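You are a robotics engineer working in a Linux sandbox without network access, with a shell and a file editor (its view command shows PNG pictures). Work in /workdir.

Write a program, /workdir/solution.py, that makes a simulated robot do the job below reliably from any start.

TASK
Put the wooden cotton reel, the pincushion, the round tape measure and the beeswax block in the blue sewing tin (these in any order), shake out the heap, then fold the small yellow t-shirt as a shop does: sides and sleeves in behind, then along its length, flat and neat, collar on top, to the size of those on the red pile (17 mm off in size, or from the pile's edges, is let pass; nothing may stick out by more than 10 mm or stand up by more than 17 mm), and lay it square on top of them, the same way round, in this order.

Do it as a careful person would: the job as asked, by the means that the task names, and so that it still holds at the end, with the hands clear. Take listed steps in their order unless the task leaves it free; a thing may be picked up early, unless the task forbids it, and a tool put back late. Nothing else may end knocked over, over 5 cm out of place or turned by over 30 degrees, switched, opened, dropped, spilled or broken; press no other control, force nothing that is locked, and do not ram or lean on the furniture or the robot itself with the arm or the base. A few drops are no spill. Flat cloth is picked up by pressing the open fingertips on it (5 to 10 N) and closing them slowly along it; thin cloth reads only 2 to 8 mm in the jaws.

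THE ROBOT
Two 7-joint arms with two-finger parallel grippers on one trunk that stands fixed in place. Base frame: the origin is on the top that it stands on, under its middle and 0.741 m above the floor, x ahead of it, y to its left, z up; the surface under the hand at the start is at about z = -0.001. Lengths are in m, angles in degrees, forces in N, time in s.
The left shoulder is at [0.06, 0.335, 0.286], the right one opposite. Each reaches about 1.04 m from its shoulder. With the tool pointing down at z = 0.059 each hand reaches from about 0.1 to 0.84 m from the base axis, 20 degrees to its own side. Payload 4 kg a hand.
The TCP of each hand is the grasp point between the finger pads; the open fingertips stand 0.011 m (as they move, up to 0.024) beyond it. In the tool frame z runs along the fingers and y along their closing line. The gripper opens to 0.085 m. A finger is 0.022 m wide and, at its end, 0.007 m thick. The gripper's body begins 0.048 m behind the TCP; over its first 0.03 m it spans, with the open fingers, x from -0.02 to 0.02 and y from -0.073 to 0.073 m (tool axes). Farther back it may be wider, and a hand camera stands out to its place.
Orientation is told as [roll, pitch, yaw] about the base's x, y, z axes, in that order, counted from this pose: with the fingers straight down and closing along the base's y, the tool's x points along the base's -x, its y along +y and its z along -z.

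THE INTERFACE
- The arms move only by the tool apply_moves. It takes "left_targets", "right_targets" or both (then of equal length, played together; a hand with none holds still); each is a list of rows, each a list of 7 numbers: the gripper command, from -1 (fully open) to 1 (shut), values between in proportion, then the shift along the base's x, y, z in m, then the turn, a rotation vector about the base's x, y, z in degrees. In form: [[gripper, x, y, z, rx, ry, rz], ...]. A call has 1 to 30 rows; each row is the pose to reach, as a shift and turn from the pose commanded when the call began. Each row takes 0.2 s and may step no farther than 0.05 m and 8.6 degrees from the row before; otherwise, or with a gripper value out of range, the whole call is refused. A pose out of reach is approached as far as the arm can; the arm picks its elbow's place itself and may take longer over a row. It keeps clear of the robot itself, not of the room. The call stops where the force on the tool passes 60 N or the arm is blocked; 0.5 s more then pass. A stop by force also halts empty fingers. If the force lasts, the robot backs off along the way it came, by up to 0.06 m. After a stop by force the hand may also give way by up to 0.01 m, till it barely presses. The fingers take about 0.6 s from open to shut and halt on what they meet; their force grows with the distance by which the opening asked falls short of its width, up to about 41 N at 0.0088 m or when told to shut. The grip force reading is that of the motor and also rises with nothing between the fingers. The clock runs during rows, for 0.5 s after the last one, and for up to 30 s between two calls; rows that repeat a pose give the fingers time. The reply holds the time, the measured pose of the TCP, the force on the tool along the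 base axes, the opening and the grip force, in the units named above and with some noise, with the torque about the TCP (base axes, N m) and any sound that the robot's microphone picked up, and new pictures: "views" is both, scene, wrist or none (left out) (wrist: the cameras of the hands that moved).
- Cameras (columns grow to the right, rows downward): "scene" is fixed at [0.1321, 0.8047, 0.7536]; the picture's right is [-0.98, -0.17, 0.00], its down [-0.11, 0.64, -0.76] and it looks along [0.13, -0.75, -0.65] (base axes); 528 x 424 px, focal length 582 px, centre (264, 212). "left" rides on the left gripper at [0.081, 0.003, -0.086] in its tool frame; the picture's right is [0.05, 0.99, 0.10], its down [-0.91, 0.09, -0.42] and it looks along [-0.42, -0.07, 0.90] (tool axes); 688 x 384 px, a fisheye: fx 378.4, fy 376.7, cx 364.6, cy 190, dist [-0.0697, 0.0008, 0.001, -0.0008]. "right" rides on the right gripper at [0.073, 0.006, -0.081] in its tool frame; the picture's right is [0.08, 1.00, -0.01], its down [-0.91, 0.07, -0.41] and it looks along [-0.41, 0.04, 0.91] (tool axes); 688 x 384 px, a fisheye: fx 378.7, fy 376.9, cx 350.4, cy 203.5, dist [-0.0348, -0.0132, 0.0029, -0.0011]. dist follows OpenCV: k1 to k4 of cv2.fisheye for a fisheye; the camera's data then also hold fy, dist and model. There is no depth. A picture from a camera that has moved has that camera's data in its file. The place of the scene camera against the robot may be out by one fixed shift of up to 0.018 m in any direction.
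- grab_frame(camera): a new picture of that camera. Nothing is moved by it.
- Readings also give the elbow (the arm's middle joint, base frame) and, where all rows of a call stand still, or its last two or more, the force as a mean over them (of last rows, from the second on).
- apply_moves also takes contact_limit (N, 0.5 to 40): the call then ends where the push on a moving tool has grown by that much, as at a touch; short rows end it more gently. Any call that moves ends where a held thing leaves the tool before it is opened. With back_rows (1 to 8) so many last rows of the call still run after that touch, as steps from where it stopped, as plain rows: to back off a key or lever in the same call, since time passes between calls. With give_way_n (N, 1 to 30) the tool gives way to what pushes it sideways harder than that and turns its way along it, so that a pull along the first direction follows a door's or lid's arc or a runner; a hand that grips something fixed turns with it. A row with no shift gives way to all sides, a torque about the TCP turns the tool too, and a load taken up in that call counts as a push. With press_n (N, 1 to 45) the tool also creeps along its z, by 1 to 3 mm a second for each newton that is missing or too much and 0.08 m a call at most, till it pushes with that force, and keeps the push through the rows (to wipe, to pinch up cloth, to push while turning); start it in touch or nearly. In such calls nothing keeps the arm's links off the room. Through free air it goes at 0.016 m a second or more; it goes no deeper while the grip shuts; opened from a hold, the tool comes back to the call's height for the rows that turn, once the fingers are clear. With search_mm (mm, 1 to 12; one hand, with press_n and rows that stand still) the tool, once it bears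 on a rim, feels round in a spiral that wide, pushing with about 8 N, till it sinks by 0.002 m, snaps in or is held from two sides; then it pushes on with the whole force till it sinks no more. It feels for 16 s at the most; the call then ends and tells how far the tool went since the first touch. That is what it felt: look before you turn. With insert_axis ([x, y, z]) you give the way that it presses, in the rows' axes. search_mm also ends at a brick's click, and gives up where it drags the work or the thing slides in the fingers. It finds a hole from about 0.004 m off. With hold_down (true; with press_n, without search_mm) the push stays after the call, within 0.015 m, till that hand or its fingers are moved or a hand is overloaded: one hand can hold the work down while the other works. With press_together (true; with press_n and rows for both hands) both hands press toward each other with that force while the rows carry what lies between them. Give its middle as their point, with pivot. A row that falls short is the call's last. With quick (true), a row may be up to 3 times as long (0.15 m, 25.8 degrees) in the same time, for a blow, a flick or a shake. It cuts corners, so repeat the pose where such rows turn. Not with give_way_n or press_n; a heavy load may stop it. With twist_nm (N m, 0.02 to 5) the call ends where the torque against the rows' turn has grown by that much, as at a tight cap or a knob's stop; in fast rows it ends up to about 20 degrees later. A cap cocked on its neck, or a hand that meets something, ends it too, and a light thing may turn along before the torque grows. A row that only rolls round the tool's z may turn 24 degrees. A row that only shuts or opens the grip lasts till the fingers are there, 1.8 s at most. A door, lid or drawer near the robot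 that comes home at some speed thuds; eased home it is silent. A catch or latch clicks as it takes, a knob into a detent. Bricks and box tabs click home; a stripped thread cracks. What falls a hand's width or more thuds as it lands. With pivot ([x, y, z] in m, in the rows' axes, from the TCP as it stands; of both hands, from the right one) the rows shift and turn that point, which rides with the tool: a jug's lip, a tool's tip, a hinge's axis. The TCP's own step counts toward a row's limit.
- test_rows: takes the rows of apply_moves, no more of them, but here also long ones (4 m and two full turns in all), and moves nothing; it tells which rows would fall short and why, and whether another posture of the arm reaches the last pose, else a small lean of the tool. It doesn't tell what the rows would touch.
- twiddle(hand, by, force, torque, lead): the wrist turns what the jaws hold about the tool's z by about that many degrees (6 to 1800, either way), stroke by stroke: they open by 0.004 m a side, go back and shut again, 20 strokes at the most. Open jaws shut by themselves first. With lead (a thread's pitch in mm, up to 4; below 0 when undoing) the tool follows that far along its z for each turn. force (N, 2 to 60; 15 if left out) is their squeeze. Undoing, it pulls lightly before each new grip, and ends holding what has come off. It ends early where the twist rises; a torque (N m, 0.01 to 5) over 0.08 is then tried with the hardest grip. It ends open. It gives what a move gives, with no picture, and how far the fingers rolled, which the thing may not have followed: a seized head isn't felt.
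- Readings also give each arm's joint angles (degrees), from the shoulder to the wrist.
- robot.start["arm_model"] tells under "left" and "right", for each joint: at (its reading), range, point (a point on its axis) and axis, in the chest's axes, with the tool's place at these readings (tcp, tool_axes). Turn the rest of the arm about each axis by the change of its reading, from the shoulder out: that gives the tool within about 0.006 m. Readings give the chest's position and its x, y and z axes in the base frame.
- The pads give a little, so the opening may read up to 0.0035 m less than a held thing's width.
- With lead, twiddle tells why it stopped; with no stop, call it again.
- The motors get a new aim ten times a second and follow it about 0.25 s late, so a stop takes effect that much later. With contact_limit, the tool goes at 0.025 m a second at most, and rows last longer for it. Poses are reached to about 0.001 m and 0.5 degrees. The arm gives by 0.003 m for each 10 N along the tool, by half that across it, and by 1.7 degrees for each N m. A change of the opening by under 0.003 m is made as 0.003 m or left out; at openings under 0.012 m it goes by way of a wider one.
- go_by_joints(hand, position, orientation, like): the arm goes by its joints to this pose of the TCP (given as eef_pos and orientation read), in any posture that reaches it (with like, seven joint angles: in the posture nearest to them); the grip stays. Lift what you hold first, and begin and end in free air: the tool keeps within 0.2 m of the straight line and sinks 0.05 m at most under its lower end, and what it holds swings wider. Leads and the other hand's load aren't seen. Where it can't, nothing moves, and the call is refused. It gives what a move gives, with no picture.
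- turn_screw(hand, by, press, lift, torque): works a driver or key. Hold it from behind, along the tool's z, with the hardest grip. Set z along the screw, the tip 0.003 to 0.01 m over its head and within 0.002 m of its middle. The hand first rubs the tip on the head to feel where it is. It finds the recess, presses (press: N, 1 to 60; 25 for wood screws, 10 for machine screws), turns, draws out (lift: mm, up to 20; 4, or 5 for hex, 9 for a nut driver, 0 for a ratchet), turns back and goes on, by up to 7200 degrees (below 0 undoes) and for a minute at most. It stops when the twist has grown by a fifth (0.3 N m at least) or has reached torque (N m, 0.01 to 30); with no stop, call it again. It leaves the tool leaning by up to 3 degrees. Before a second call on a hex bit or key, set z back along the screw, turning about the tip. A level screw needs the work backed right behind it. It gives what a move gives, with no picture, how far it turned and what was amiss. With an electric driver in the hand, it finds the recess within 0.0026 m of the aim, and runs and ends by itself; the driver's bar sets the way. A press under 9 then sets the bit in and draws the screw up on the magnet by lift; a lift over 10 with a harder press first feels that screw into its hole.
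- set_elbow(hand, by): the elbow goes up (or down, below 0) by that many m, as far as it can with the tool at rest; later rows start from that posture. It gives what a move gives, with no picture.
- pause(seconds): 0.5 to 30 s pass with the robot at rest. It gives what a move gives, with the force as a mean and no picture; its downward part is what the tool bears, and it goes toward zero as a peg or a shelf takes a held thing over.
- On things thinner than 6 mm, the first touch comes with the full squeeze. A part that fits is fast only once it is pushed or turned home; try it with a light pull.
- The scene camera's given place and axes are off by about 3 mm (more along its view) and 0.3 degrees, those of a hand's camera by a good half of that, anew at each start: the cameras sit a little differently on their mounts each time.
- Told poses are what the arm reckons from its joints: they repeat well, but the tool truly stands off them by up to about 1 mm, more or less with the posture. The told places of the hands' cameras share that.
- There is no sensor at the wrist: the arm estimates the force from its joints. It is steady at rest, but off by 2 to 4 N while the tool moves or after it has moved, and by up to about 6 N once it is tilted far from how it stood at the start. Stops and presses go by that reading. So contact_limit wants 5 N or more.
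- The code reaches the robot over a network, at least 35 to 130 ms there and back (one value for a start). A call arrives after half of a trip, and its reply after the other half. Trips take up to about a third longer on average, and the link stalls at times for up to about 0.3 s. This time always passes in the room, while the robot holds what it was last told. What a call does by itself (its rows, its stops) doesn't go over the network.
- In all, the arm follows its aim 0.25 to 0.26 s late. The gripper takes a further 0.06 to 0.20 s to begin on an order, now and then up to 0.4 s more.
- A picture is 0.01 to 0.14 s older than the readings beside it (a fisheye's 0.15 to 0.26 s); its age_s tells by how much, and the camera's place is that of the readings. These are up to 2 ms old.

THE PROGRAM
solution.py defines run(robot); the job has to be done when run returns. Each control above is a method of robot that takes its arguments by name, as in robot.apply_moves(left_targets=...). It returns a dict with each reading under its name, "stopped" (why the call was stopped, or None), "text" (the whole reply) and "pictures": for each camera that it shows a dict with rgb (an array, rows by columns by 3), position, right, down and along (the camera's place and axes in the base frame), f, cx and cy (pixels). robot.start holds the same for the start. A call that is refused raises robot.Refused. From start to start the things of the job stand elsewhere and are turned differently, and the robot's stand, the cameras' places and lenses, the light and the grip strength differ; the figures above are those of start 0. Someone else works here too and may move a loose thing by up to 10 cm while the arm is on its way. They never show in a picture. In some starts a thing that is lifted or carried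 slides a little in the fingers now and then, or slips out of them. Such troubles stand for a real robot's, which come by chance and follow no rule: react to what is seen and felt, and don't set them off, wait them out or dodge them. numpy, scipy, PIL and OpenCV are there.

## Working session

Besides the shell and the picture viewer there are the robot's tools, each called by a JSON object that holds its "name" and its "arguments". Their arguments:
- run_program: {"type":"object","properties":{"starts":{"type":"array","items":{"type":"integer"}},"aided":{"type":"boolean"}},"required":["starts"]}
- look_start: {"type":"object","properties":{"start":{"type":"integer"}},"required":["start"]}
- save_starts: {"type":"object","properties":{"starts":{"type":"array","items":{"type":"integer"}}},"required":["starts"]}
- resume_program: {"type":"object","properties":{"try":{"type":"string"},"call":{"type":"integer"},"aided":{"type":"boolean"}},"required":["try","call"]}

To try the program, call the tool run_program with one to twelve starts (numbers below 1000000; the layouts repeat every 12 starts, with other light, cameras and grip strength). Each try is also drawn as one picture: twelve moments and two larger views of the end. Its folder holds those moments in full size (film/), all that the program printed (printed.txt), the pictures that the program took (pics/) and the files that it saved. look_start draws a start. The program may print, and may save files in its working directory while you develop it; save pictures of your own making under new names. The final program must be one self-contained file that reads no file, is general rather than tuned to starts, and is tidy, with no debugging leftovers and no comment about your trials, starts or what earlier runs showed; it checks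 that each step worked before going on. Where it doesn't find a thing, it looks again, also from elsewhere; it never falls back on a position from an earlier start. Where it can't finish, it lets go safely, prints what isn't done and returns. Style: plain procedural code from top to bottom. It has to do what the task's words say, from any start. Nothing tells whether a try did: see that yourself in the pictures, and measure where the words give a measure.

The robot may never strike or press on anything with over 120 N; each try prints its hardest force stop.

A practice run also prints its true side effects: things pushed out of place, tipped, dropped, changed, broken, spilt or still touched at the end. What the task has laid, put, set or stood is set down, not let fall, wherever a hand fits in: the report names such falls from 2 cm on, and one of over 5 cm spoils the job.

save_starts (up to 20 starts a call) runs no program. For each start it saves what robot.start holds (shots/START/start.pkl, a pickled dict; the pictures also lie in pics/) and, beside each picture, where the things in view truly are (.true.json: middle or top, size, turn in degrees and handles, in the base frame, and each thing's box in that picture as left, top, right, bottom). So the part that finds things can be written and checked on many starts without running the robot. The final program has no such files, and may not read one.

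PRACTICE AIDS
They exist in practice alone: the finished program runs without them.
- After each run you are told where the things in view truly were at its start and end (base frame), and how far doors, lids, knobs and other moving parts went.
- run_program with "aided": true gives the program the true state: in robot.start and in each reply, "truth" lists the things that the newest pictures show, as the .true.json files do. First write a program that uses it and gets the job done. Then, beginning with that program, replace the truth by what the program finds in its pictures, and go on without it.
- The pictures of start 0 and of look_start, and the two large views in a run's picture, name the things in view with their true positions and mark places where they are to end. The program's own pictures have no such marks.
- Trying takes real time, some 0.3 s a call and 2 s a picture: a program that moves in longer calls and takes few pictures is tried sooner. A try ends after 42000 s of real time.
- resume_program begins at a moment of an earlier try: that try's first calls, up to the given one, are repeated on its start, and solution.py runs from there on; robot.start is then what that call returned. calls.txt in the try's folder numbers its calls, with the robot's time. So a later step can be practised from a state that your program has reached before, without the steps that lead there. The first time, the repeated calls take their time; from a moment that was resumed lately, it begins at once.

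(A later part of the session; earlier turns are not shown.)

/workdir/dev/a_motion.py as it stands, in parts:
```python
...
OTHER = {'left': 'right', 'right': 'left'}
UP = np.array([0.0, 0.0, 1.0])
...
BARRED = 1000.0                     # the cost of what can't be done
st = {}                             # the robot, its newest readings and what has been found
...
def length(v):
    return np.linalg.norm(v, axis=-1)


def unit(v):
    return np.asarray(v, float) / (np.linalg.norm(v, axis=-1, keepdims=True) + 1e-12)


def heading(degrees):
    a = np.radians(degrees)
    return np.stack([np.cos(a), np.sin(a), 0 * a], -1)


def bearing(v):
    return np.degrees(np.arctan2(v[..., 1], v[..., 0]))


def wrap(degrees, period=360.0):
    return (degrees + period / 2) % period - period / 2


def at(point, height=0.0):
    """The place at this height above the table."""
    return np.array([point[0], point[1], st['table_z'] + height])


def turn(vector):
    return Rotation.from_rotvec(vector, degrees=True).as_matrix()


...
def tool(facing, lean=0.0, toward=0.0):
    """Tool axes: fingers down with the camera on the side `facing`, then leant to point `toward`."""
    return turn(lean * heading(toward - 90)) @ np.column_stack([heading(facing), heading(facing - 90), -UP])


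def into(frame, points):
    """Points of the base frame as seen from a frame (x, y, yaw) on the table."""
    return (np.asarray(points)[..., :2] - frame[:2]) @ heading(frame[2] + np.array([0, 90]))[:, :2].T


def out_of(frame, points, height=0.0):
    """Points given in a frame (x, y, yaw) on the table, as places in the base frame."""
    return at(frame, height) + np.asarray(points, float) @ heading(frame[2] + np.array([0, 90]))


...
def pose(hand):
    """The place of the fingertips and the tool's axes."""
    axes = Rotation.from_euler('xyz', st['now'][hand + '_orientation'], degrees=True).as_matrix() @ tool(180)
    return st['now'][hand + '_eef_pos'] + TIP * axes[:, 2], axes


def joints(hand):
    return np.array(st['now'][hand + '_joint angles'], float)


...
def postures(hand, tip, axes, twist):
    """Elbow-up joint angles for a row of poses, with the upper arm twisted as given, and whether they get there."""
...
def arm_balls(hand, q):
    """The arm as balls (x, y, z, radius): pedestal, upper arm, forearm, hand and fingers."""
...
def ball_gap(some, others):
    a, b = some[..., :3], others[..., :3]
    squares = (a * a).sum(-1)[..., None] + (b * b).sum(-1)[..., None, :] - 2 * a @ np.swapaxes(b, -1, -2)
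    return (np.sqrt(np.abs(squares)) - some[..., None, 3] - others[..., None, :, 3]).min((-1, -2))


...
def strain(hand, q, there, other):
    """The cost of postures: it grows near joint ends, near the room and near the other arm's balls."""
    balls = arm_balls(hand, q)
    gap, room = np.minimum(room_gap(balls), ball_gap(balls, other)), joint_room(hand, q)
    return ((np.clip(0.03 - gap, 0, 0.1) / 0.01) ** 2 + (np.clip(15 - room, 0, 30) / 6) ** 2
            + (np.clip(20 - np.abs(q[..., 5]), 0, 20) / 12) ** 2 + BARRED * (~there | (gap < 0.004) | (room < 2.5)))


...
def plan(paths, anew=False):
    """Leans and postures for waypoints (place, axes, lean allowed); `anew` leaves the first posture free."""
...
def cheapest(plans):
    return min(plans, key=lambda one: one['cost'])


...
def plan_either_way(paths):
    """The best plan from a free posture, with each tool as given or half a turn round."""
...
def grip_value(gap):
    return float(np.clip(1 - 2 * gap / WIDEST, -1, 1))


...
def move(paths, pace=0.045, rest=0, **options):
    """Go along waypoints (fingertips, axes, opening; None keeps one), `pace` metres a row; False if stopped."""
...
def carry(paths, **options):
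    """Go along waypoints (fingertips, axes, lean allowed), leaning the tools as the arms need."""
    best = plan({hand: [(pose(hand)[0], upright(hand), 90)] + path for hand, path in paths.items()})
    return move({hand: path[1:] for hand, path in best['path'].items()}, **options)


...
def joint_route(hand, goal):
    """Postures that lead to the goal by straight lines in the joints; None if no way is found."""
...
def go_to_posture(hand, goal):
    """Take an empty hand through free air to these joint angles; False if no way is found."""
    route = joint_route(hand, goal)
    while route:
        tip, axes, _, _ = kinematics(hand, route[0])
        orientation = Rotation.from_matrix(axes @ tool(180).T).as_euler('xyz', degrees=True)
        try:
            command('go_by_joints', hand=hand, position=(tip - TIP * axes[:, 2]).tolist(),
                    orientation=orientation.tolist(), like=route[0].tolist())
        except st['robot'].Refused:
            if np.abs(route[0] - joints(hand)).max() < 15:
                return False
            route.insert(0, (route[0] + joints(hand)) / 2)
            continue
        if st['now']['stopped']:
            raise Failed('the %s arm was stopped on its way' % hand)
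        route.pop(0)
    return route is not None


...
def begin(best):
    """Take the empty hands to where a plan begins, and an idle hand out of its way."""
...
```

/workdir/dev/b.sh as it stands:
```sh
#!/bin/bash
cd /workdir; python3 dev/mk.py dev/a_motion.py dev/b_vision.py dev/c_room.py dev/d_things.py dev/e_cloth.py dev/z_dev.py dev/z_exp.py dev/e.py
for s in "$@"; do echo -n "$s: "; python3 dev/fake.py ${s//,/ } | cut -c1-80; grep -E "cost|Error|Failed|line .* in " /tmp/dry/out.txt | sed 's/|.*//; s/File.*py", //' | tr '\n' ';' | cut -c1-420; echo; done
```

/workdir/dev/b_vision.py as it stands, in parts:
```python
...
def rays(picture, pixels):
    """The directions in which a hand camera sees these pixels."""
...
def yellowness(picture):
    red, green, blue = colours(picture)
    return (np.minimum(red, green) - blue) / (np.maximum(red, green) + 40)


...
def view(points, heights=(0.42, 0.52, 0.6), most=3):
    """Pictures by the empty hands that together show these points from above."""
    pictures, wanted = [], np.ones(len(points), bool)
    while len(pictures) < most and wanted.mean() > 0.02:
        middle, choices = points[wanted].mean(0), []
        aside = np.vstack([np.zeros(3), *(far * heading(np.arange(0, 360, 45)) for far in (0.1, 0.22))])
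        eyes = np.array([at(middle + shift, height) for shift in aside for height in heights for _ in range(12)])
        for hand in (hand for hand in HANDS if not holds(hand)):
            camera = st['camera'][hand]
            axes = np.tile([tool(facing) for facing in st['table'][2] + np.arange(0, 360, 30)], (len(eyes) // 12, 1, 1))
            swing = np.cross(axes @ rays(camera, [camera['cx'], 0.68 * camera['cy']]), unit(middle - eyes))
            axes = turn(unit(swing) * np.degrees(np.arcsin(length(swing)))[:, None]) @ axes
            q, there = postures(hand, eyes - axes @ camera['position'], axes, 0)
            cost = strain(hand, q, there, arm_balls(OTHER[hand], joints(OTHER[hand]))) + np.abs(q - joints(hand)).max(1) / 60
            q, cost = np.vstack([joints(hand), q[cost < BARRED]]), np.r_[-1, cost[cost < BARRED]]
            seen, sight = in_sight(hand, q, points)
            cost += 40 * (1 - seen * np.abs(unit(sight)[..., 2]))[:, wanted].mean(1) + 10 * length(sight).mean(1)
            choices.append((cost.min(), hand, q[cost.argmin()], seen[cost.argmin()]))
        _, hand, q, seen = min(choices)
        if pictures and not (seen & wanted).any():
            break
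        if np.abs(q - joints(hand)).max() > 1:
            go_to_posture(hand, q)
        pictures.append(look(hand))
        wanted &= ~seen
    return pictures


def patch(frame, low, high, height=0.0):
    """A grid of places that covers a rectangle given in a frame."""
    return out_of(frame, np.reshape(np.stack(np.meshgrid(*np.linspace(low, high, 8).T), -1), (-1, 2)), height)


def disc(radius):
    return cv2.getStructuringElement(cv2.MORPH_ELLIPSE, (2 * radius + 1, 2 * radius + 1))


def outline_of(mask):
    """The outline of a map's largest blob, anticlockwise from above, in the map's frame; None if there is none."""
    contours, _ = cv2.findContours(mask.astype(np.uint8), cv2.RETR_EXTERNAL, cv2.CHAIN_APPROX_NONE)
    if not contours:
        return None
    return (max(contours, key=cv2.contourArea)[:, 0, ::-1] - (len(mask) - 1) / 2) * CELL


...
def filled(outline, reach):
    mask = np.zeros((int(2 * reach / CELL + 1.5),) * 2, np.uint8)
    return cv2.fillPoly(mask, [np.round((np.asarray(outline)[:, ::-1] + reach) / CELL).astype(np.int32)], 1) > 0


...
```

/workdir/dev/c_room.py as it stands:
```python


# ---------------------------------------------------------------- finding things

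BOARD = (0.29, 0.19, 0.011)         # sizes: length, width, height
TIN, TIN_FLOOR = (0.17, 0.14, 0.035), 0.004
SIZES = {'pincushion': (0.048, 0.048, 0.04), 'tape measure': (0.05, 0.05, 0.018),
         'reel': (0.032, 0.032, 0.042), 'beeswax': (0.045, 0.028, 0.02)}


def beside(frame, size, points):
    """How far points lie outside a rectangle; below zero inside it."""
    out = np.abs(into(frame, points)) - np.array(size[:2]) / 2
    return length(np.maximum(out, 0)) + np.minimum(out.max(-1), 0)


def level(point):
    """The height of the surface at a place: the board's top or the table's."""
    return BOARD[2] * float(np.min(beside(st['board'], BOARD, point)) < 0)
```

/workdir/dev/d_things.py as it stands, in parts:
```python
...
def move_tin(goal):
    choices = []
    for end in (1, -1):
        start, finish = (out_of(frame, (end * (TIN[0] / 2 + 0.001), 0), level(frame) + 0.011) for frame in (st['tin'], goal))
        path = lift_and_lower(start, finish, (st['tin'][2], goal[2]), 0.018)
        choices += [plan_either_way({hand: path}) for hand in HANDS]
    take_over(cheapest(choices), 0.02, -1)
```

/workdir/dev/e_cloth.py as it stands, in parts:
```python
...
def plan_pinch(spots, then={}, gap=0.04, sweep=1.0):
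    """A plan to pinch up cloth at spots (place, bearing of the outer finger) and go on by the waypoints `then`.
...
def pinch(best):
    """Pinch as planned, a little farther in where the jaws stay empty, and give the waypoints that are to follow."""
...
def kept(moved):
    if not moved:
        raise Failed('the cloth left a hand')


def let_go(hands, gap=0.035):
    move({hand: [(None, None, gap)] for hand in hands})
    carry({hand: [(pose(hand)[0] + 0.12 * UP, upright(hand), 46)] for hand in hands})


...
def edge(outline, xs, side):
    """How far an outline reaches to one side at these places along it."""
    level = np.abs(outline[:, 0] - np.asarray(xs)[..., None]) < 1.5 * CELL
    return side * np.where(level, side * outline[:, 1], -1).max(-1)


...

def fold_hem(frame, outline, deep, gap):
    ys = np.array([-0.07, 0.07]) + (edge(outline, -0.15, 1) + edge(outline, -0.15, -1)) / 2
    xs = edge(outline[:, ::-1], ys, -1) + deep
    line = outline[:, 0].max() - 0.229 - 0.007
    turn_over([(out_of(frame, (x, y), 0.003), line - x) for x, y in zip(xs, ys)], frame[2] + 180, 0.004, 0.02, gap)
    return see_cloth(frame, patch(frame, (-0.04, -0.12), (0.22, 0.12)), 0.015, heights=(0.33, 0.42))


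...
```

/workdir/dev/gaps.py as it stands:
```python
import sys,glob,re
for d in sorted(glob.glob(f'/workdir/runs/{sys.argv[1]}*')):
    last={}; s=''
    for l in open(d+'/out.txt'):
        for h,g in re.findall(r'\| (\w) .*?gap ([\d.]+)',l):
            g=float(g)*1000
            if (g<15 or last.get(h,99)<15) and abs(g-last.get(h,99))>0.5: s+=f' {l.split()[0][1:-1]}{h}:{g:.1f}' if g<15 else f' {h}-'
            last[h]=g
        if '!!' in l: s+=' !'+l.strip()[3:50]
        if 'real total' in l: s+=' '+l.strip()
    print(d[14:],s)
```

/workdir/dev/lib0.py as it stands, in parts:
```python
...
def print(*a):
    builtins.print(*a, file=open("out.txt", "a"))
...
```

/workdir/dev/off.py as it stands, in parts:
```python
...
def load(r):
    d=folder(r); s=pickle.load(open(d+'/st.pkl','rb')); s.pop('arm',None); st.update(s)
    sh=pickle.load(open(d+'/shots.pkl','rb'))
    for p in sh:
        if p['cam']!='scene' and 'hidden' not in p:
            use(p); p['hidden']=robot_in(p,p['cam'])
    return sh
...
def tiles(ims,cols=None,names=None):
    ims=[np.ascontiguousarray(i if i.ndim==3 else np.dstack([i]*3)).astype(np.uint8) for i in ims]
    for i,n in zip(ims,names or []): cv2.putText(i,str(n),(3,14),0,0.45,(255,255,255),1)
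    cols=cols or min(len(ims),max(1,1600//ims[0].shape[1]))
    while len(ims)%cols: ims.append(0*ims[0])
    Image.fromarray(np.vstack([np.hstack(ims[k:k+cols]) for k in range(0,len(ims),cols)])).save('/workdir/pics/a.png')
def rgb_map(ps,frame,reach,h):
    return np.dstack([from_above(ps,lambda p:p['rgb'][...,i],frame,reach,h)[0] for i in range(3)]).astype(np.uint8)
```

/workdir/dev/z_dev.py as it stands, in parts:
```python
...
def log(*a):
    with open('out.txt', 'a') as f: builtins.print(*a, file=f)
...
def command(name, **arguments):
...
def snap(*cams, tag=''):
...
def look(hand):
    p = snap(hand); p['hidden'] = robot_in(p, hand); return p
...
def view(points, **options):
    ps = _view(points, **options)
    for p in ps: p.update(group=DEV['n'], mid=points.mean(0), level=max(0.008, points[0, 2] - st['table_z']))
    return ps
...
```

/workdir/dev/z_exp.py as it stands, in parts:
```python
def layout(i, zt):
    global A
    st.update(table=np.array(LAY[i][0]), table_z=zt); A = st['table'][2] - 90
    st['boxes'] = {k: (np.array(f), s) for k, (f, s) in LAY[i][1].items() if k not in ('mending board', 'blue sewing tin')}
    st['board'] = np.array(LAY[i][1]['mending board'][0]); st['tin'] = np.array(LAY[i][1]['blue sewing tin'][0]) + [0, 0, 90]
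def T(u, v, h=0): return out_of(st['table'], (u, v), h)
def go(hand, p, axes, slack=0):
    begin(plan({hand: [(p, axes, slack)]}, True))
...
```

View /workdir/pics/a.png

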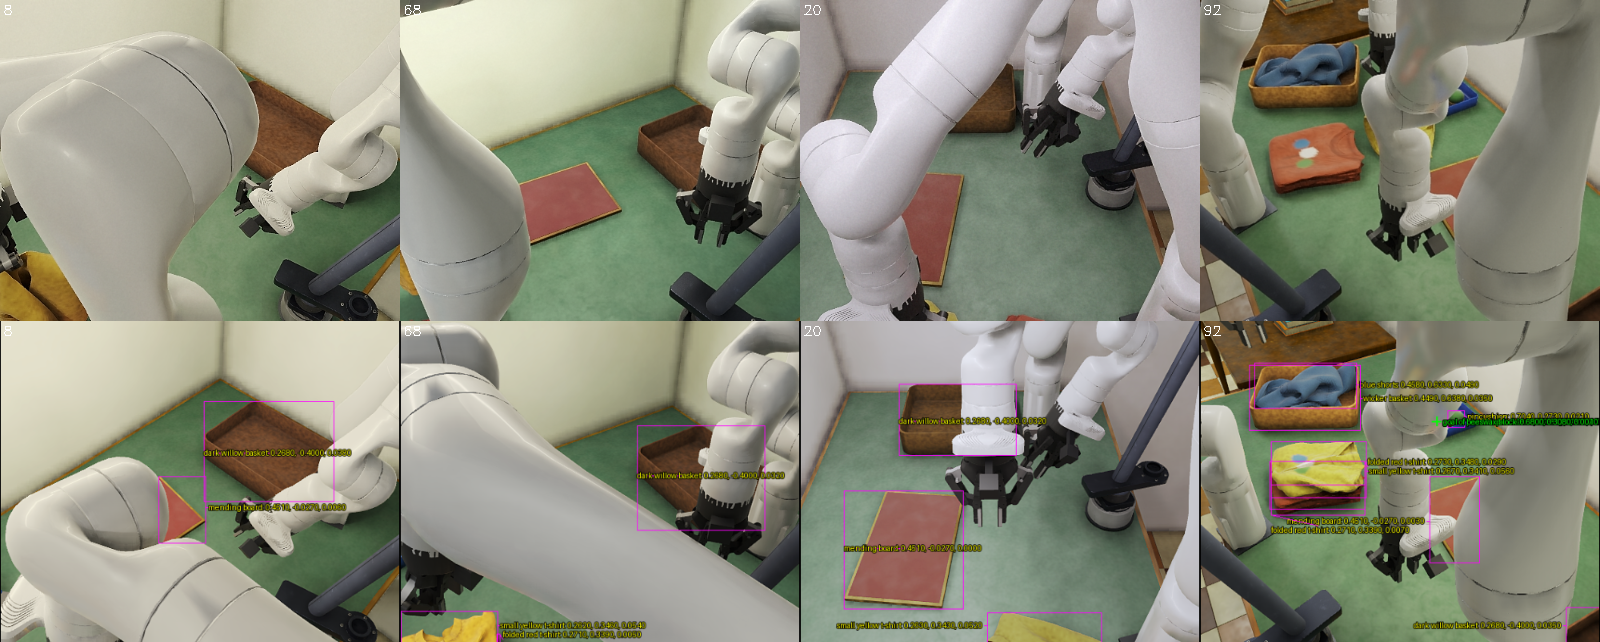

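```bash
cd /workdir && python3 - <<'E'
s=open('dev/e_cloth.py').read()
s=s[:s.index('def fold_hem')]+'''def packet_of(frame, outline):
    """The frame of a folded shirt (x toward the collar, as about in the given frame) and the outline in it."""
    for _ in range(3):
        middle = (outline.min(0) + outline.max(0)) / 2
        xs, ys = middle[0] + np.linspace(-0.085, 0.05, 12), middle[1] + np.linspace(-0.07, 0.07, 12)
        left, right, fold = edge(outline, xs, 1), edge(outline, xs, -1), edge(outline[:, ::-1], ys, -1)
        slope = (np.polyfit(xs, left, 1)[0] + np.polyfit(xs, right, 1)[0] - np.polyfit(ys, fold, 1)[0]) / 3
        shift = np.array([(np.median(fold) + outline[:, 0].max()) / 2, np.median(left + right) / 2, np.degrees(np.arctan(slope))])
        frame, outline = np.r_[out_of(frame, shift[:2])[:2], frame[2] + shift[2]], into(shift, outline)
    return frame, outline
'''
open('dev/e_cloth.py','w').write(s)
E
cp dev/e.py dev/old/e018.py
cat > dev/e.py <<'E'
def observe(eye, target):
    d = target - eye; lean = np.degrees(np.arccos(-unit(d)[2])) + 14
    go('right', eye, tool(bearing(d), lean, bearing(d)), 16)
def measure(pile):
    begin(plan_either_way({'left': [(out_of(pile, (0.0, y), 0.2), tool(pile[2] + 90, 14, pile[2] + 90), 16) for y in (-0.11, -0.01)]}))
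    for k in range(2):
        if k: carry({'left': [(pose('left')[0] + 0.1 * heading(pile[2] + 90), pose('left')[1], 16)]})
        p = look('left'); p.update(group=-1 - k, mid=at(pile), level=0.06)
def transfer(packet, grip, out, gap, hang, low=0, unpinch=0):
    pile, top = st['pile'], 0.042
    start, end, choices = out_of(packet, grip, 0.004), out_of(pile, grip, top), []
    first, last = packet[2] + out, pile[2] + out
    for way in (1, -1):
        swing = wrap(last - first - 180) + 180 * way
        axes = tool(first + 90 + swing)
        high, over = start - 0.4 * hang * heading(first) + (hang + 0.07) * UP, end - (hang + 0.02) * heading(last) + (hang + 0.03) * UP
        path = [(start + 0.3 * hang * UP, tool(first + 90), 35)] + [(high + f * (over - high), tool(first + 90 + swing * f), 46) for f in (0, 0.33, 0.66, 1, 1)]
        path += [(end - back * (hang + 0.02) * heading(last) + (0.012 + up * hang) * UP, axes, slack) for back, up, slack in ((0.95, 0.88, 46), (0.7, 0.68, 46), (0.45, 0.46, 46), (0.2, 0.22, 46), (0, 0, -25))]
        choices.append(plan_pinch({'left': (start, first)}, {'left': path}, gap))
    best = cheapest(choices); log('cost', best['cost'])
    then = pinch(best)['left']
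    kept(move({'left': then[:-5]}, pace=0.03))
    snap('right', 'left')
    kept(move({'left': then[-5:]}, pace=0.03))
    snap('right')
    if unpinch:
        command('apply_moves', left_targets=[[grip_value(unpinch * gap * f), *(f * unpinch * gap / 2 * heading(last)), 0, 0, 0] for f in np.r_[0, 0, 0, np.linspace(0, 1, 7)]], press_n=4)
        st['gap']['left'] = unpinch * gap
    let_go(['left'], max(0.025, st['gap']['left']))
    snap('right')
def main():
    layout(8, -0.0052); st['pile'] = np.array([0.273, 0.348, -25]); st['place'] = st['pile']
    st['boxes']['tin'] = (np.array([0.68, 0.309, 166]), (0.17, 0.14, 0.046))
    frame = np.array([0.31, 0.0, A + 180])
    packet, o = packet_of(frame, see_cloth(frame, patch(frame, (-0.12, -0.1), (0.12, 0.1)), 0.018, heights=(0.33, 0.42)))
    log('packet', packet, o.min(0), o.max(0))
    observe(T(0.55, 0.60, 0.16), T(0.9, 0.45, 0.12))
    transfer(packet, (-0.115 + 0.034, 0.097 - 0.03), 140, 0.065, 0.24)
    measure(st['pile'])
if 'DRY' in globals():
    def see_cloth(frame, points, height=0, **options):
        log('views', len(view(points, **options))); return outline_of(filled(np.array([[-115, -95], [115, -95], [115, 95], [-115, 95]]) / 1000, 0.4))
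E
cat > dev/res.py <<'E'
"""res.py RUN...: observer pictures, top view with the pile's edges, and stereo height map"""
exec(open('/workdir/dev/off.py').read())
ims=[];names=[]
for r in sys.argv[1:]:
    sh=load(r); pile=st['pile'].copy(); N=320
    ms=[p for p in sh if (p.get('group') or 0)<0]
    for p in [p for p in sh if p['cam']=='right' and 'group' not in p][-3:]:
        ims.append(cv2.resize(p['rgb'][:330,185:515],(N+1,N+1))); names.append(r)
    tr=[t for p in ms for t in p['truth'] or []]
    red=max([t for t in tr if 'red' in t['name']],key=lambda t:t['centre'][2],default=None)
    if red: pile=np.r_[red['centre'][:2],red['yaw']+90]
    CELL=0.001; hs=np.arange(0.036,0.11,0.002); cost=[]; rgbs=[]
    for h in hs:
        m=[rgb_map([p],pile,0.16,h).astype(np.float32) for p in ms]; rgbs.append((m[0]+m[1])/2)
        g=[np.log(x+20) for x in m]; g=[cv2.GaussianBlur(x,(0,0),0.8)-cv2.GaussianBlur(x,(0,0),5) for x in g]
        B=lambda x:cv2.GaussianBlur(x.sum(2),(0,0),5)
        cost.append(B(g[0]*g[1])/np.sqrt(B(g[0]**2)*B(g[1]**2)+1e-12))
    k=ndimage.gaussian_filter(np.array(cost),(0.5,2,2)).argmax(0); H=hs[k]-0.042
    im=np.ascontiguousarray(np.take_along_axis(np.array(rgbs),k[None,...,None],0)[0].astype(np.uint8))
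    y=yellowness({'rgb':im})>0.22
    hm=cv2.applyColorMap(np.clip(H/0.05*255,0,255).astype(np.uint8),cv2.COLORMAP_JET)[...,::-1]*y[...,None]; hm=np.ascontiguousarray(hm)
    for a in (im,hm): cv2.rectangle(a,(160-94,160-114),(160+94,160+114),(255,255,255),1)
    o=outline_of(y); CELL=0.002
    t=[t for t in tr if 'yellow' in t['name']][0]
    print(r,'extent',o.min(0),o.max(0),'H med/90/max',np.percentile(H[cv2.erode(y.astype(np.uint8),disc(8))>0],[50,90,99.7]),'true top',round(t['top_z']-st['table_z']-0.042,3),'pile',pile)
    ims+= [im[::-1,::-1],hm[::-1,::-1]]; names+=['','']
tiles(ims,5,names)
E
dev/b.sh 68,018_start68,15
```

```text
68,018_start68,15: 
  line 925, in run;  line 982, in main;  line 948, in observe;  line 935, in go;  line 438, in begin;    raise Failed('the arms find no way');Failed: the arms find no way;
```

```bash
cd /workdir && cut -c1-200 /tmp/dry/out.txt | head -8; python3 - <<'E'
s=open('/workdir/dev/e.py').read()
s=s.replace("""    d = target - eye; lean = np.degrees(np.arccos(-unit(d)[2])) + 14
    go('right', eye, tool(bearing(d), lean, bearing(d)), 16)""","""    d = target - eye; lean = np.degrees(np.arccos(-unit(d)[2])) + 14
    best = plan({'right': [(eye, tool(bearing(d), lean, bearing(d)), 16)]}, True); log('cost', best['cost'], best['q'])
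    begin(best)""").replace("observe(T(0.55, 0.60, 0.16), T(0.9, 0.45, 0.12))","observe(T(0.62, 0.62, 0.22), T(0.92, 0.47, 0.08))")
open('/workdir/dev/e.py','w').write(s)
E
dev/b.sh 68,018_start68,15
```

```text
[1] snap#0 left  top 0.042 open 0.28 own [[0.228, -0.029, 0.004], [0.258, 0.037, 0.003], [0.295, 0.045, 0.006], [0.314, 0.023, 0.018]] neck [0.206, 0.008, -0.004]
[2] snap#1 right  top 0.042 open 0.28 own [[0.228, -0.029, 0.004], [0.258, 0.037, 0.003], [0.295, 0.045, 0.006], [0.314, 0.023, 0.018]] neck [0.206, 0.008, -0.004]
[3] snap#2 left  top 0.042 open 0.28 own [[0.228, -0.029, 0.004], [0.258, 0.037, 0.003], [0.295, 0.045, 0.006], [0.314, 0.023, 0.018]] neck [0.206, 0.008, -0.004]
[4] go_by 0s t 312.1 +4.0 | l [ 0.305 -0.1    0.237] lean 31 gap 0.0251 F [-2.2, 0.2, -1.4] q [44, 40, 0, 65, -24, 94, -113]
[5] snap#3 left  top 0.042 open 0.28 own [[0.228, -0.029, 0.004], [0.258, 0.037, 0.003], [0.295, 0.045, 0.006], [0.314, 0.023, 0.018]] neck [0.206, 0.008, -0.004]
[6] go_by 0s t 316.1 +4.0 | l [ 0.296 -0.156  0.193] lean 19 gap 0.0251 F [-2.2, 0.2, -1.4] q [56, 48, 0, 54, -13, 93, -132]
[7] snap#4 left  top 0.042 open 0.28 own [[0.228, -0.029, 0.004], [0.258, 0.037, 0.003], [0.295, 0.045, 0.006], [0.314, 0.023, 0.018]] neck [0.206, 0.008, -0.004]
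views 3
68,018_start68,15: 
cost 1012.9011072711852 {'right': array([[108.677,  28.176, -25.   , 146.664, -83.723, -75.799,   9.375]])};  line 925, in run;  line 983, in main;  line 949, in observe;  line 425, in begin;    raise Failed('the arms do not reach');Failed: the arms do not reach;
```

```bash
cd /workdir && python3 - <<'E'
s=open('/workdir/dev/e.py').read()
a=s.index('def observe'); b=s.index('def measure')
s=s[:a]+'''def observe(target, balls):
    eyes = np.array([T(u, v, h) for u in np.arange(0.3, 0.8, 0.05) for v in np.arange(0.2, 0.8, 0.05) for h in (0.15, 0.22, 0.3)])
    d = target - eyes
    axes = np.array([tool(bearing(x), np.degrees(np.arccos(-unit(x)[2])) + 12, bearing(x)) for x in d])
    q, there = postures('right', eyes, axes, 0)
    cost = strain('right', q, there, balls) + 20 * np.abs(length(d) - 0.3) + BARRED * (ball_gap(arm_balls('right', q)[:, 6:], balls) < 0.04)
    log('cost', cost.min(), into(st['table'], eyes[cost.argmin()])); go_to_posture('right', q[cost.argmin()])
'''+s[b:]
s=s.replace("    observe(T(0.62, 0.62, 0.22), T(0.92, 0.47, 0.08))\n","")
s=s.replace("    then = pinch(best)['left']","    begin(best); observe(out_of(pile, (0.05, 0), 0.12), arm_balls('left', best['q']['left']).reshape(-1, 4))\n    then = pinch(best)['left']")
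s=s.replace("0.018, heights=(0.33, 0.42)))","0.018, heights=(0.33, 0.42), most=1))")
open('/workdir/dev/e.py','w').write(s)
s=open('/workdir/dev/a_motion.py').read()
s=s.replace('''    route = joint_route(hand, goal)
    while route:''','''    route = joint_route(hand, goal) if np.abs(goal - joints(hand)).max() > 1 else []
    while route:''')
open('/workdir/dev/a_motion.py','w').write(s)
s=open('/workdir/dev/b_vision.py').read()
s=s.replace('''        if np.abs(q - joints(hand)).max() > 1:
            go_to_posture(hand, q)
''','''        go_to_posture(hand, q)
''')
open('/workdir/dev/b_vision.py','w').write(s)
E
dev/b.sh 68,018_start68,15; tail -3 runs/018_start68/calls.txt | cut -c1-100; grep -n '^ *117' runs/018_start68/calls.txt | cut -c1-100
```

```text
68,018_start68,15: [20] snap#8 left  top 0.042 open 0.28 own [[0.228, -0.029, 0.004], [0.258, 0.037
cost 3.58271198183747;cost 0.5865596880709101 [0.75 0.75];

130 341.6 s grab_frame
131 343.9 s go_by_joints
132 344.0 s grab_frame
117:117 308.2 s grab_frame
```

{"name": "resume_program", "arguments": {"try": "018_start68", "call": 117, "aided": true}}

```text
start 68: the program ran to its end; ended at 346 s after 21 calls; force stops 0; side effects: none; picture: runs/019_start68/film.png
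truly, at the start (base frame, m): wooden cotton reel middle [0.518, -0.006, 0.027], turned -38.0 degrees; blue sewing tin inside top [0.421, -0.092, 0.01], turned 76.0 degrees; pincushion middle [0.519, 0.073, 0.026], turned 48.0 degrees; round tape measure middle [0.454, 0.085, 0.015], turned 134.0 degrees; beeswax block middle [0.406, 0.021, 0.016], turned -32.0 degrees; small yellow t-shirt middle [0.178, -0.023, 0.026], its own corners (two of the hem, then the upper outer ends) [[0.179, -0.104, -0.004], [0.174, -0.031, -0.004], [0.283, 0.022, -0.004], [0.098, -0.076, -0.004]], the middle of its top edge [0.205, 0.061, 0.0], 21% lying open; blue sewing tin middle [0.421, -0.092, 0.023], turned 76.0 degrees; mending board middle [0.451, -0.027, 0.0], turned -110.0 degrees; folded red t-shirt middle [0.273, 0.348, 0.026], turned -115.0 degrees; dark willow basket middle [0.268, -0.4, 0.032], turned -14.0 degrees; folded red t-shirt middle [0.271, 0.339, 0.005], turned -117.0 degrees
truly, at the end (base frame, m): wooden cotton reel middle [0.636, 0.286, 0.02], turned -41.0 degrees; blue sewing tin inside top [0.68, 0.309, -0.001], turned 76.0 degrees; pincushion middle [0.704, 0.274, 0.019], turned 105.0 degrees; round tape measure middle [0.716, 0.332, 0.008], turned 131.0 degrees; beeswax block middle [0.649, 0.347, 0.009], turned -103.0 degrees; small yellow t-shirt middle [0.259, 0.316, 0.046], its own corners (two of the hem, then the upper outer ends) [[0.329, 0.301, 0.044], [0.261, 0.222, -0.004], [0.318, 0.18, 0.004], [0.242, 0.293, 0.046]], the middle of its top edge [0.322, 0.259, 0.052], 29% lying open; folded red t-shirt middle [0.273, 0.348, 0.026], turned -115.0 degrees; folded red t-shirt middle [0.271, 0.339, 0.005], turned -117.0 degrees; blue shorts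 middle [0.458, 0.633, 0.047], its own corners (two of the hem, then the upper outer ends) [[0.519, 0.644, 0.016], [0.424, 0.701, 0.016], [0.426, 0.729, 0.04], [0.55, 0.674, 0.019]], the middle of its top edge [0.399, 0.696, 0.06], 20% lying open; mending board middle [0.451, -0.027, 0.0], turned -110.0 degrees; wicker basket middle [0.449, 0.638, 0.032], turned -41.0 degrees; dark willow basket middle [0.268, -0.4, 0.032], turned -14.0 degrees
```

```bash
cd /workdir; grep -E 'packet|real' runs/019*/out.txt; python3 dev/gaps.py 019; python3 dev/res.py 019
```

```text
packet [  0.308  -0.007 168.195] [-0.113 -0.1  ] [0.111 0.103]
real total 1121
019_start68  8l:6.7 9l:5.9 l- real total 1121
019 extent [-0.115 -0.16 ] [0.123 0.101] H med/90/max [0.03  0.06  0.068] true top 0.043 pile [  0.273   0.348 -25.   ]
```

View /workdir/pics/a.png

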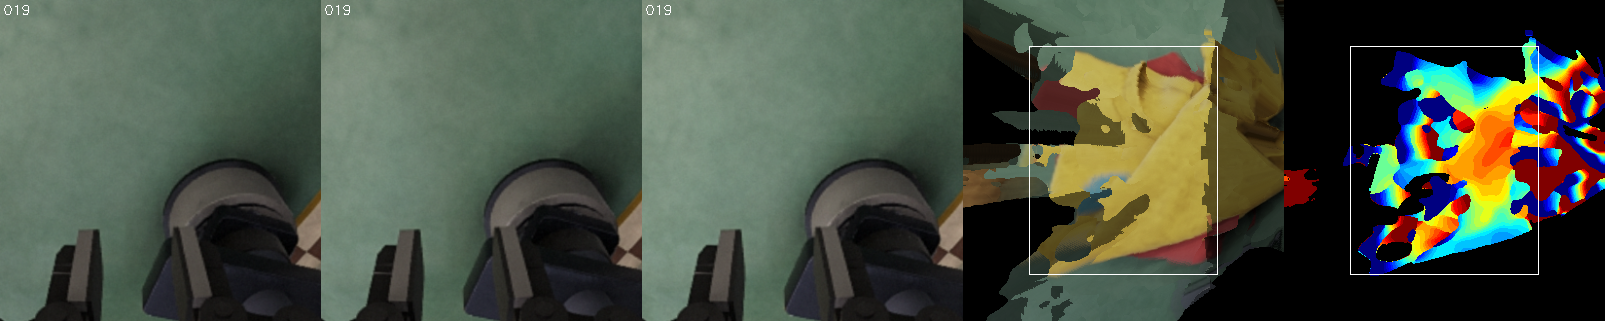

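```bash
cd /workdir && python3 - <<'E'
s=open('/workdir/dev/e.py').read()
s=s.replace("    log('cost', cost.min(), into(st['table'], eyes[cost.argmin()])); go_to_posture('right', q[cost.argmin()])",
"""    cost += np.abs(q - joints('right')).max(1) / 40
    for i in np.argsort(cost)[:12]:
        if go_to_posture('right', q[i]): log('cost observer', cost[i], into(st['table'], eyes[i])); break""")
a=s.index('def measure'); b=s.index('def transfer')
s=s[:a]+'''def measure(pile, hand='left'):
    camera, middle = st['camera'][hand], at(pile, 0.06)
    for k, y in enumerate((-0.05, 0.05)):
        eye = out_of(pile, (0.03, y), 0.38)
        axes = np.array([tool(pile[2] + f) for f in (90, 270)])
        swing = np.cross(axes @ rays(camera, [camera['cx'], 0.68 * camera['cy']]), unit(middle - eye))
        axes = turn(unit(swing) * np.degrees(np.arcsin(length(swing)))[:, None]) @ axes
        q, there = postures(hand, eye - axes @ camera['position'], axes, 0)
        cost = strain(hand, q, there, arm_balls(OTHER[hand], joints(OTHER[hand]))[:5]) + np.abs(q - joints(hand)).max(1) / 60
        begin({'cost': cost.min(), 'q': {hand: q[[cost.argmin()]]}})
        p = look(hand); p.update(group=-1 - k, mid=at(pile), level=0.06)
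'''+s[b:]
s=s.replace("transfer(packet, (-0.115 + 0.034, 0.097 - 0.03), 140, 0.065, 0.24)","transfer(packet, (-0.113 + 0.06, 0), 180, 0.078, 0.18, unpinch=0.9)")
open('/workdir/dev/e.py','w').write(s)
E
dev/b.sh 68,018_start68,15
```

```text
68,018_start68,15: [21] snap#8 left  top 0.042 open 0.28 own [[0.228, -0.029, 0.004], [0.258, 0.037
cost 6.058311625553765;
```

{"name": "resume_program", "arguments": {"try": "018_start68", "call": 117, "aided": true}}

```text
start 68: the program ran to its end; ended at 353 s after 22 calls; force stops 0; side effects: none; picture: runs/020_start68/film.png
truly, at the start (base frame, m): wooden cotton reel middle [0.518, -0.006, 0.027], turned -38.0 degrees; blue sewing tin inside top [0.421, -0.092, 0.01], turned 76.0 degrees; pincushion middle [0.519, 0.073, 0.026], turned 48.0 degrees; round tape measure middle [0.454, 0.085, 0.015], turned 134.0 degrees; beeswax block middle [0.406, 0.021, 0.016], turned -32.0 degrees; small yellow t-shirt middle [0.178, -0.023, 0.026], its own corners (two of the hem, then the upper outer ends) [[0.179, -0.104, -0.004], [0.174, -0.031, -0.004], [0.283, 0.022, -0.004], [0.098, -0.076, -0.004]], the middle of its top edge [0.205, 0.061, 0.0], 21% lying open; blue sewing tin middle [0.421, -0.092, 0.023], turned 76.0 degrees; mending board middle [0.451, -0.027, 0.0], turned -110.0 degrees; folded red t-shirt middle [0.273, 0.348, 0.026], turned -115.0 degrees; dark willow basket middle [0.268, -0.4, 0.032], turned -14.0 degrees; folded red t-shirt middle [0.271, 0.339, 0.005], turned -117.0 degrees
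truly, at the end (base frame, m): wooden cotton reel middle [0.636, 0.286, 0.02], turned -41.0 degrees; blue sewing tin inside top [0.68, 0.309, -0.001], turned 76.0 degrees; pincushion middle [0.704, 0.274, 0.019], turned 105.0 degrees; round tape measure middle [0.716, 0.332, 0.008], turned 131.0 degrees; beeswax block middle [0.649, 0.347, 0.009], turned -103.0 degrees; small yellow t-shirt middle [0.277, 0.339, 0.053], its own corners (two of the hem, then the upper outer ends) [[0.379, 0.316, 0.043], [0.331, 0.293, 0.051], [0.291, 0.287, 0.048], [0.265, 0.308, 0.064]], the middle of its top edge [0.365, 0.286, 0.038], 24% lying open; folded red t-shirt middle [0.273, 0.348, 0.026], turned -115.0 degrees; folded red t-shirt middle [0.271, 0.339, 0.005], turned -117.0 degrees; mending board middle [0.451, -0.027, 0.0], turned -110.0 degrees; dark willow basket middle [0.268, -0.4, 0.032], turned -14.0 degrees; blue shorts middle [0.458, 0.633, 0.047], its own corners (two of the hem, then the upper outer ends) [[0.519, 0.644, 0.016], [0.424, 0.701, 0.016], [0.426, 0.729, 0.04], [0.55, 0.674, 0.019]], the middle of its top edge [0.399, 0.696, 0.06], 20% lying open; wicker basket middle [0.449, 0.638, 0.032], turned -41.0 degrees
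```

```bash
cd /workdir; python3 dev/gaps.py 020; python3 dev/res.py 020
```

```text
020_start68  8l:7.3 9l:6.7 l- real total 259
020 extent [-0.101 -0.108] [0.124 0.09 ] H med/90/max [0.03  0.04  0.064] true top 0.047 pile [  0.273   0.348 -25.   ]
```

View /workdir/pics/a.png

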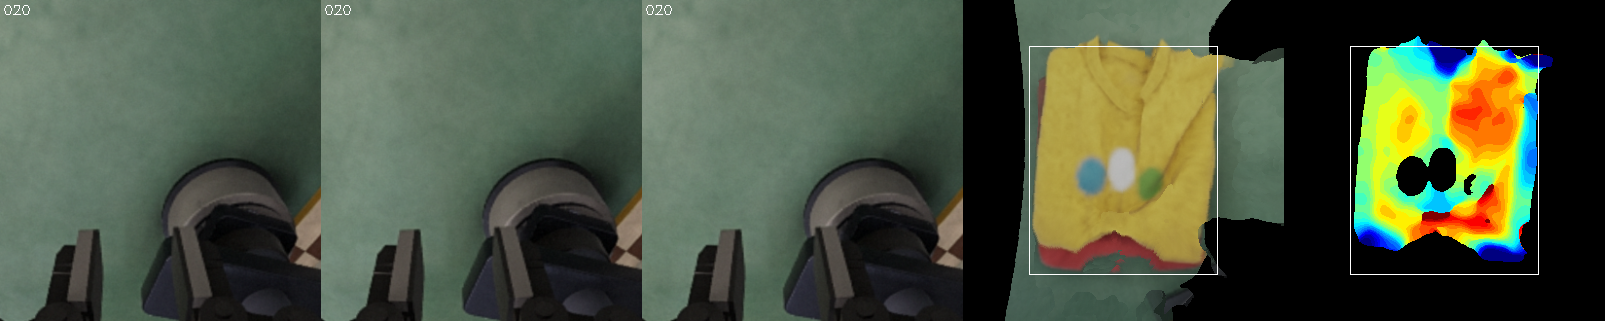

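```bash
cd /workdir && python3 - <<'E'
s=open('/workdir/dev/e.py').read()
a=s.index('def main'); b=s.index("if 'DRY'")
s=s[:a]+'''def drag(packet, back, deep, lift):
    pile, top = st['pile'], 0.042
    start, first = out_of(packet, (back + deep, 0), 0.004), packet[2] + 180
    p0 = into(pile, start); log('start in pile frame', p0)
    way = [(p0[0] + 0.03, p0[1] + 0.015, 0.035), (0.33, -0.2, 0.035), (0.37, -0.1, 0.03), (0.37, 0.0, 0.03), (0.33, 0.06, 0.03), (0.26, 0.06, 0.04), (0.2, 0.03, 0.07), (0.15, 0.01, lift), (0.1, 0, lift), (0.04, 0, lift - 0.015), (-0.04, 0, top + 0.025), (-0.115 + deep, 0, top + 0.008)]
    tail, path = start - 0.13 * heading(first), []
    for k, (x, y, h) in enumerate(way):
        p = out_of(pile, (x, y), h); d = bearing(p - tail); tail = p - 0.13 * heading(d)
        path.append((p, tool(d + 90, {9: 20, 10: 45, 11: 55}.get(k, 0), d + 180), 25))
    log('last heading', wrap(d - pile[2] - 180))
    away = path[-1][0] - 0.04 * path[-1][1][:, 2]
    path += [(away, *path[-1][1:]), (away + 0.08 * UP, *path[-1][1:])]
    best = plan_pinch({'left': (start, first)}, {'left': path}, deep + 0.02); log('cost', best['cost'])
    begin(best); observe(out_of(pile, (0.12, 0), 0.04), arm_balls('left', best['q']['left']).reshape(-1, 4))
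    then = pinch(best)['left']
    for part in (then[:-8], then[-8:-6], then[-6:-4], then[-4:-2]):
        kept(move({'left': part}, pace=0.025)); snap('right')
    move({'left': [(None, None, 0.025)] + then[-2:]}, pace=0.02)
def main():
    layout(8, -0.0052); st['pile'] = np.array([0.273, 0.348, -25]); st['place'] = st['pile']
    frame = np.array([0.31, 0.0, A + 180])
    move({'right': [(pose('right')[0] + [0, -0.05, 0.0],)]})
    st['tin'] = np.array([0.68, 0.309, 166]); park = np.r_[T(1.22, 0.12)[:2], 166 + 80]; move_tin(park)
    st['boxes']['tin'] = (park, (0.17, 0.14, 0.046))
    packet = np.array([0.308, -0.007, 168.2])
    drag(packet, -0.113, 0.02, 0.10)
    measure(st['pile'])
'''+s[b:]
open('/workdir/dev/e.py','w').write(s)
E
sed -i "s/'group' not in p\]\[-3:\]:/'group' not in p][-4:-1]:/" dev/res.py; dev/b.sh 68,018_start68,15; grep -E 'start in|last head' /tmp/dry/out.txt; grep -E '\| r' /tmp/dry/out.txt | cut -c1-150
```

```text
68,018_start68,15: [29] snap#7 left  top 0.042 open 0.28 own [[0.228, -0.029, 0.004], [0.258, 0.037
cost 31.66733658776332;cost observer 5.7067945965608855 [0.75 0.5 ];

start in pile frame [ 0.272 -0.286]
last heading -3.500145650735135
[3] apply 0s t 309.2 +1.1 | r [ 0.208 -0.108  0.114] lean 0 gap 0.0251 F [-1.1, -0.9, -0.4] q [66, 11, 11, 133, -3, 37, -155]
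[13] go_by 0s t 330.9 +4.0 cpu 1.2 | r [0.268 0.173 0.215] lean 55 gap 0.0251 F [-1.1, -0.9, -0.4] q [85, 21, 0, 130, -60, -35, 31]
[25] go_by 0s t 353.0 +4.0 | r [ 0.326 -0.283  0.165] lean 0 gap 0.0251 F [-1.1, -0.9, -0.4] q [10, 5, 0, 127, 0, 49, 31]
```

{"name": "resume_program", "arguments": {"try": "018_start68", "call": 117, "aided": true}}

```text
start 68: the program ran to its end; ended at 374 s after 30 calls; force stops 0; side effects: none; picture: runs/021_start68/film.png
truly, at the start (base frame, m): wooden cotton reel middle [0.518, -0.006, 0.027], turned -38.0 degrees; blue sewing tin inside top [0.421, -0.092, 0.01], turned 76.0 degrees; pincushion middle [0.519, 0.073, 0.026], turned 48.0 degrees; round tape measure middle [0.454, 0.085, 0.015], turned 134.0 degrees; beeswax block middle [0.406, 0.021, 0.016], turned -32.0 degrees; small yellow t-shirt middle [0.178, -0.023, 0.026], its own corners (two of the hem, then the upper outer ends) [[0.179, -0.104, -0.004], [0.174, -0.031, -0.004], [0.283, 0.022, -0.004], [0.098, -0.076, -0.004]], the middle of its top edge [0.205, 0.061, 0.0], 21% lying open; blue sewing tin middle [0.421, -0.092, 0.023], turned 76.0 degrees; mending board middle [0.451, -0.027, 0.0], turned -110.0 degrees; folded red t-shirt middle [0.273, 0.348, 0.026], turned -115.0 degrees; dark willow basket middle [0.268, -0.4, 0.032], turned -14.0 degrees; folded red t-shirt middle [0.271, 0.339, 0.005], turned -117.0 degrees
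truly, at the end (base frame, m): wooden cotton reel middle [0.764, 0.489, 0.02], turned 39.0 degrees; blue sewing tin inside top [0.749, 0.536, -0.001], turned 156.0 degrees; pincushion middle [0.788, 0.554, 0.019], turned -176.0 degrees; round tape measure middle [0.734, 0.576, 0.008], turned -150.0 degrees; beeswax block middle [0.706, 0.513, 0.009], turned -24.0 degrees; small yellow t-shirt middle [0.264, 0.323, 0.048], its own corners (two of the hem, then the upper outer ends) [[0.366, 0.298, 0.046], [0.309, 0.247, 0.044], [0.266, 0.261, 0.048], [0.255, 0.294, 0.057]], the middle of its top edge [0.347, 0.257, 0.038], 27% lying open; dark willow basket middle [0.268, -0.4, 0.032], turned -14.0 degrees; folded red t-shirt middle [0.27, 0.351, 0.026], turned -114.0 degrees; mending board middle [0.451, -0.027, 0.0], turned -110.0 degrees; blue shorts middle [0.458, 0.633, 0.047], its own corners (two of the hem, then the upper outer ends) [[0.519, 0.644, 0.016], [0.424, 0.701, 0.016], [0.426, 0.729, 0.04], [0.55, 0.674, 0.019]], the middle of its top edge [0.399, 0.696, 0.06], 20% lying open; wicker basket middle [0.449, 0.638, 0.032], turned -41.0 degrees
```

```bash
cd /workdir; python3 dev/gaps.py 021; python3 dev/res.py 021; tail -14 runs/021*/out.txt | cut -c1-150
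```

```text
021_start68  7l:2.7 l- 16l:6.7 17l:3.2 l- real total 232
021 extent [-0.12  -0.137] [0.128 0.084] H med/90/max [0.022 0.032 0.062] true top 0.035 pile [  0.27    0.351 -24.   ]
[18] snap#2 right  top 0.046 open 0.28 own [[0.571, 0.116, 0.006], [0.491, 0.131, 0.003], [0.48, 0.171, 0.006], [0.502, 0.196, 0.017]] neck [0.533, 0.
[19] apply 22s t 352.1 +2.1 | l [0.413 0.293 0.095] lean 25 gap 0.0032 F [-1.6, -2.0, -1.8] q [-2, 25, 20, 126, -50, 46, -164]
[20] snap#3 right  top 0.11 open 0.24 own [[0.534, 0.219, 0.005], [0.466, 0.173, 0.002], [0.431, 0.194, 0.007], [0.433, 0.223, 0.02]] neck [0.526, 0.1
[21] apply 29s t 354.0 +1.9 | l [0.309 0.332 0.08 ] lean 32 gap 0.0032 F [1.3, -1.7, -2.5] q [-19, 28, 24, 134, -46, 53, -151]
[22] snap#4 right  top 0.097 open 0.25 own [[0.465, 0.259, 0.005], [0.403, 0.206, 0.002], [0.368, 0.222, 0.01], [0.368, 0.246, 0.037]] neck [0.463, 0.
[23] apply 26s t 356.2 +2.2 | l [0.187 0.388 0.044] lean 59 gap 0.0032 F [0.5, -2.1, -1.3] q [-83, 56, 15, 134, -38, 59, -89]
[24] snap#5 right  top 0.074 open 0.27 own [[0.365, 0.296, 0.045], [0.308, 0.246, 0.044], [0.266, 0.261, 0.047], [0.255, 0.293, 0.057]] neck [0.345, 0
[25] apply 22s t 359.1 +2.9 | l [0.158 0.404 0.148] lean 58 gap 0.0251 F [1.1, -2.6, -3.1] q [-83, 37, 23, 131, -25, 76, -99]
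[26] go_by 3s t 364.1 +5.0 | r [ 0.326 -0.283  0.166] lean 0 gap 0.0251 F [-0.9, -0.6, -0.6] q [11, 4, 1, 126, 0, 49, 31]
[27] go_by 5s t 370.6 +6.5 | l [0.264 0.266 0.243] lean 23 gap 0.0251 F [-0.6, -1.5, -1.2] q [46, -3, -2, 123, 20, 74, -120]
[28] snap#6 left  top 0.072 open 0.27 own [[0.366, 0.298, 0.046], [0.309, 0.247, 0.044], [0.266, 0.261, 0.048], [0.255, 0.294, 0.057]] neck [0.347, 0.
[29] go_by 2s t 373.7 +3.1 | l [0.291 0.321 0.257] lean 7 gap 0.0251 F [0.2, 0.6, -0.2] q [11, -7, 0, 119, 7, 71, -77]
[30] snap#7 left  top 0.072 open 0.27 own [[0.366, 0.298, 0.046], [0.309, 0.247, 0.044], [0.266, 0.261, 0.048], [0.255, 0.294, 0.057]] neck [0.347, 0.
real total 232
```

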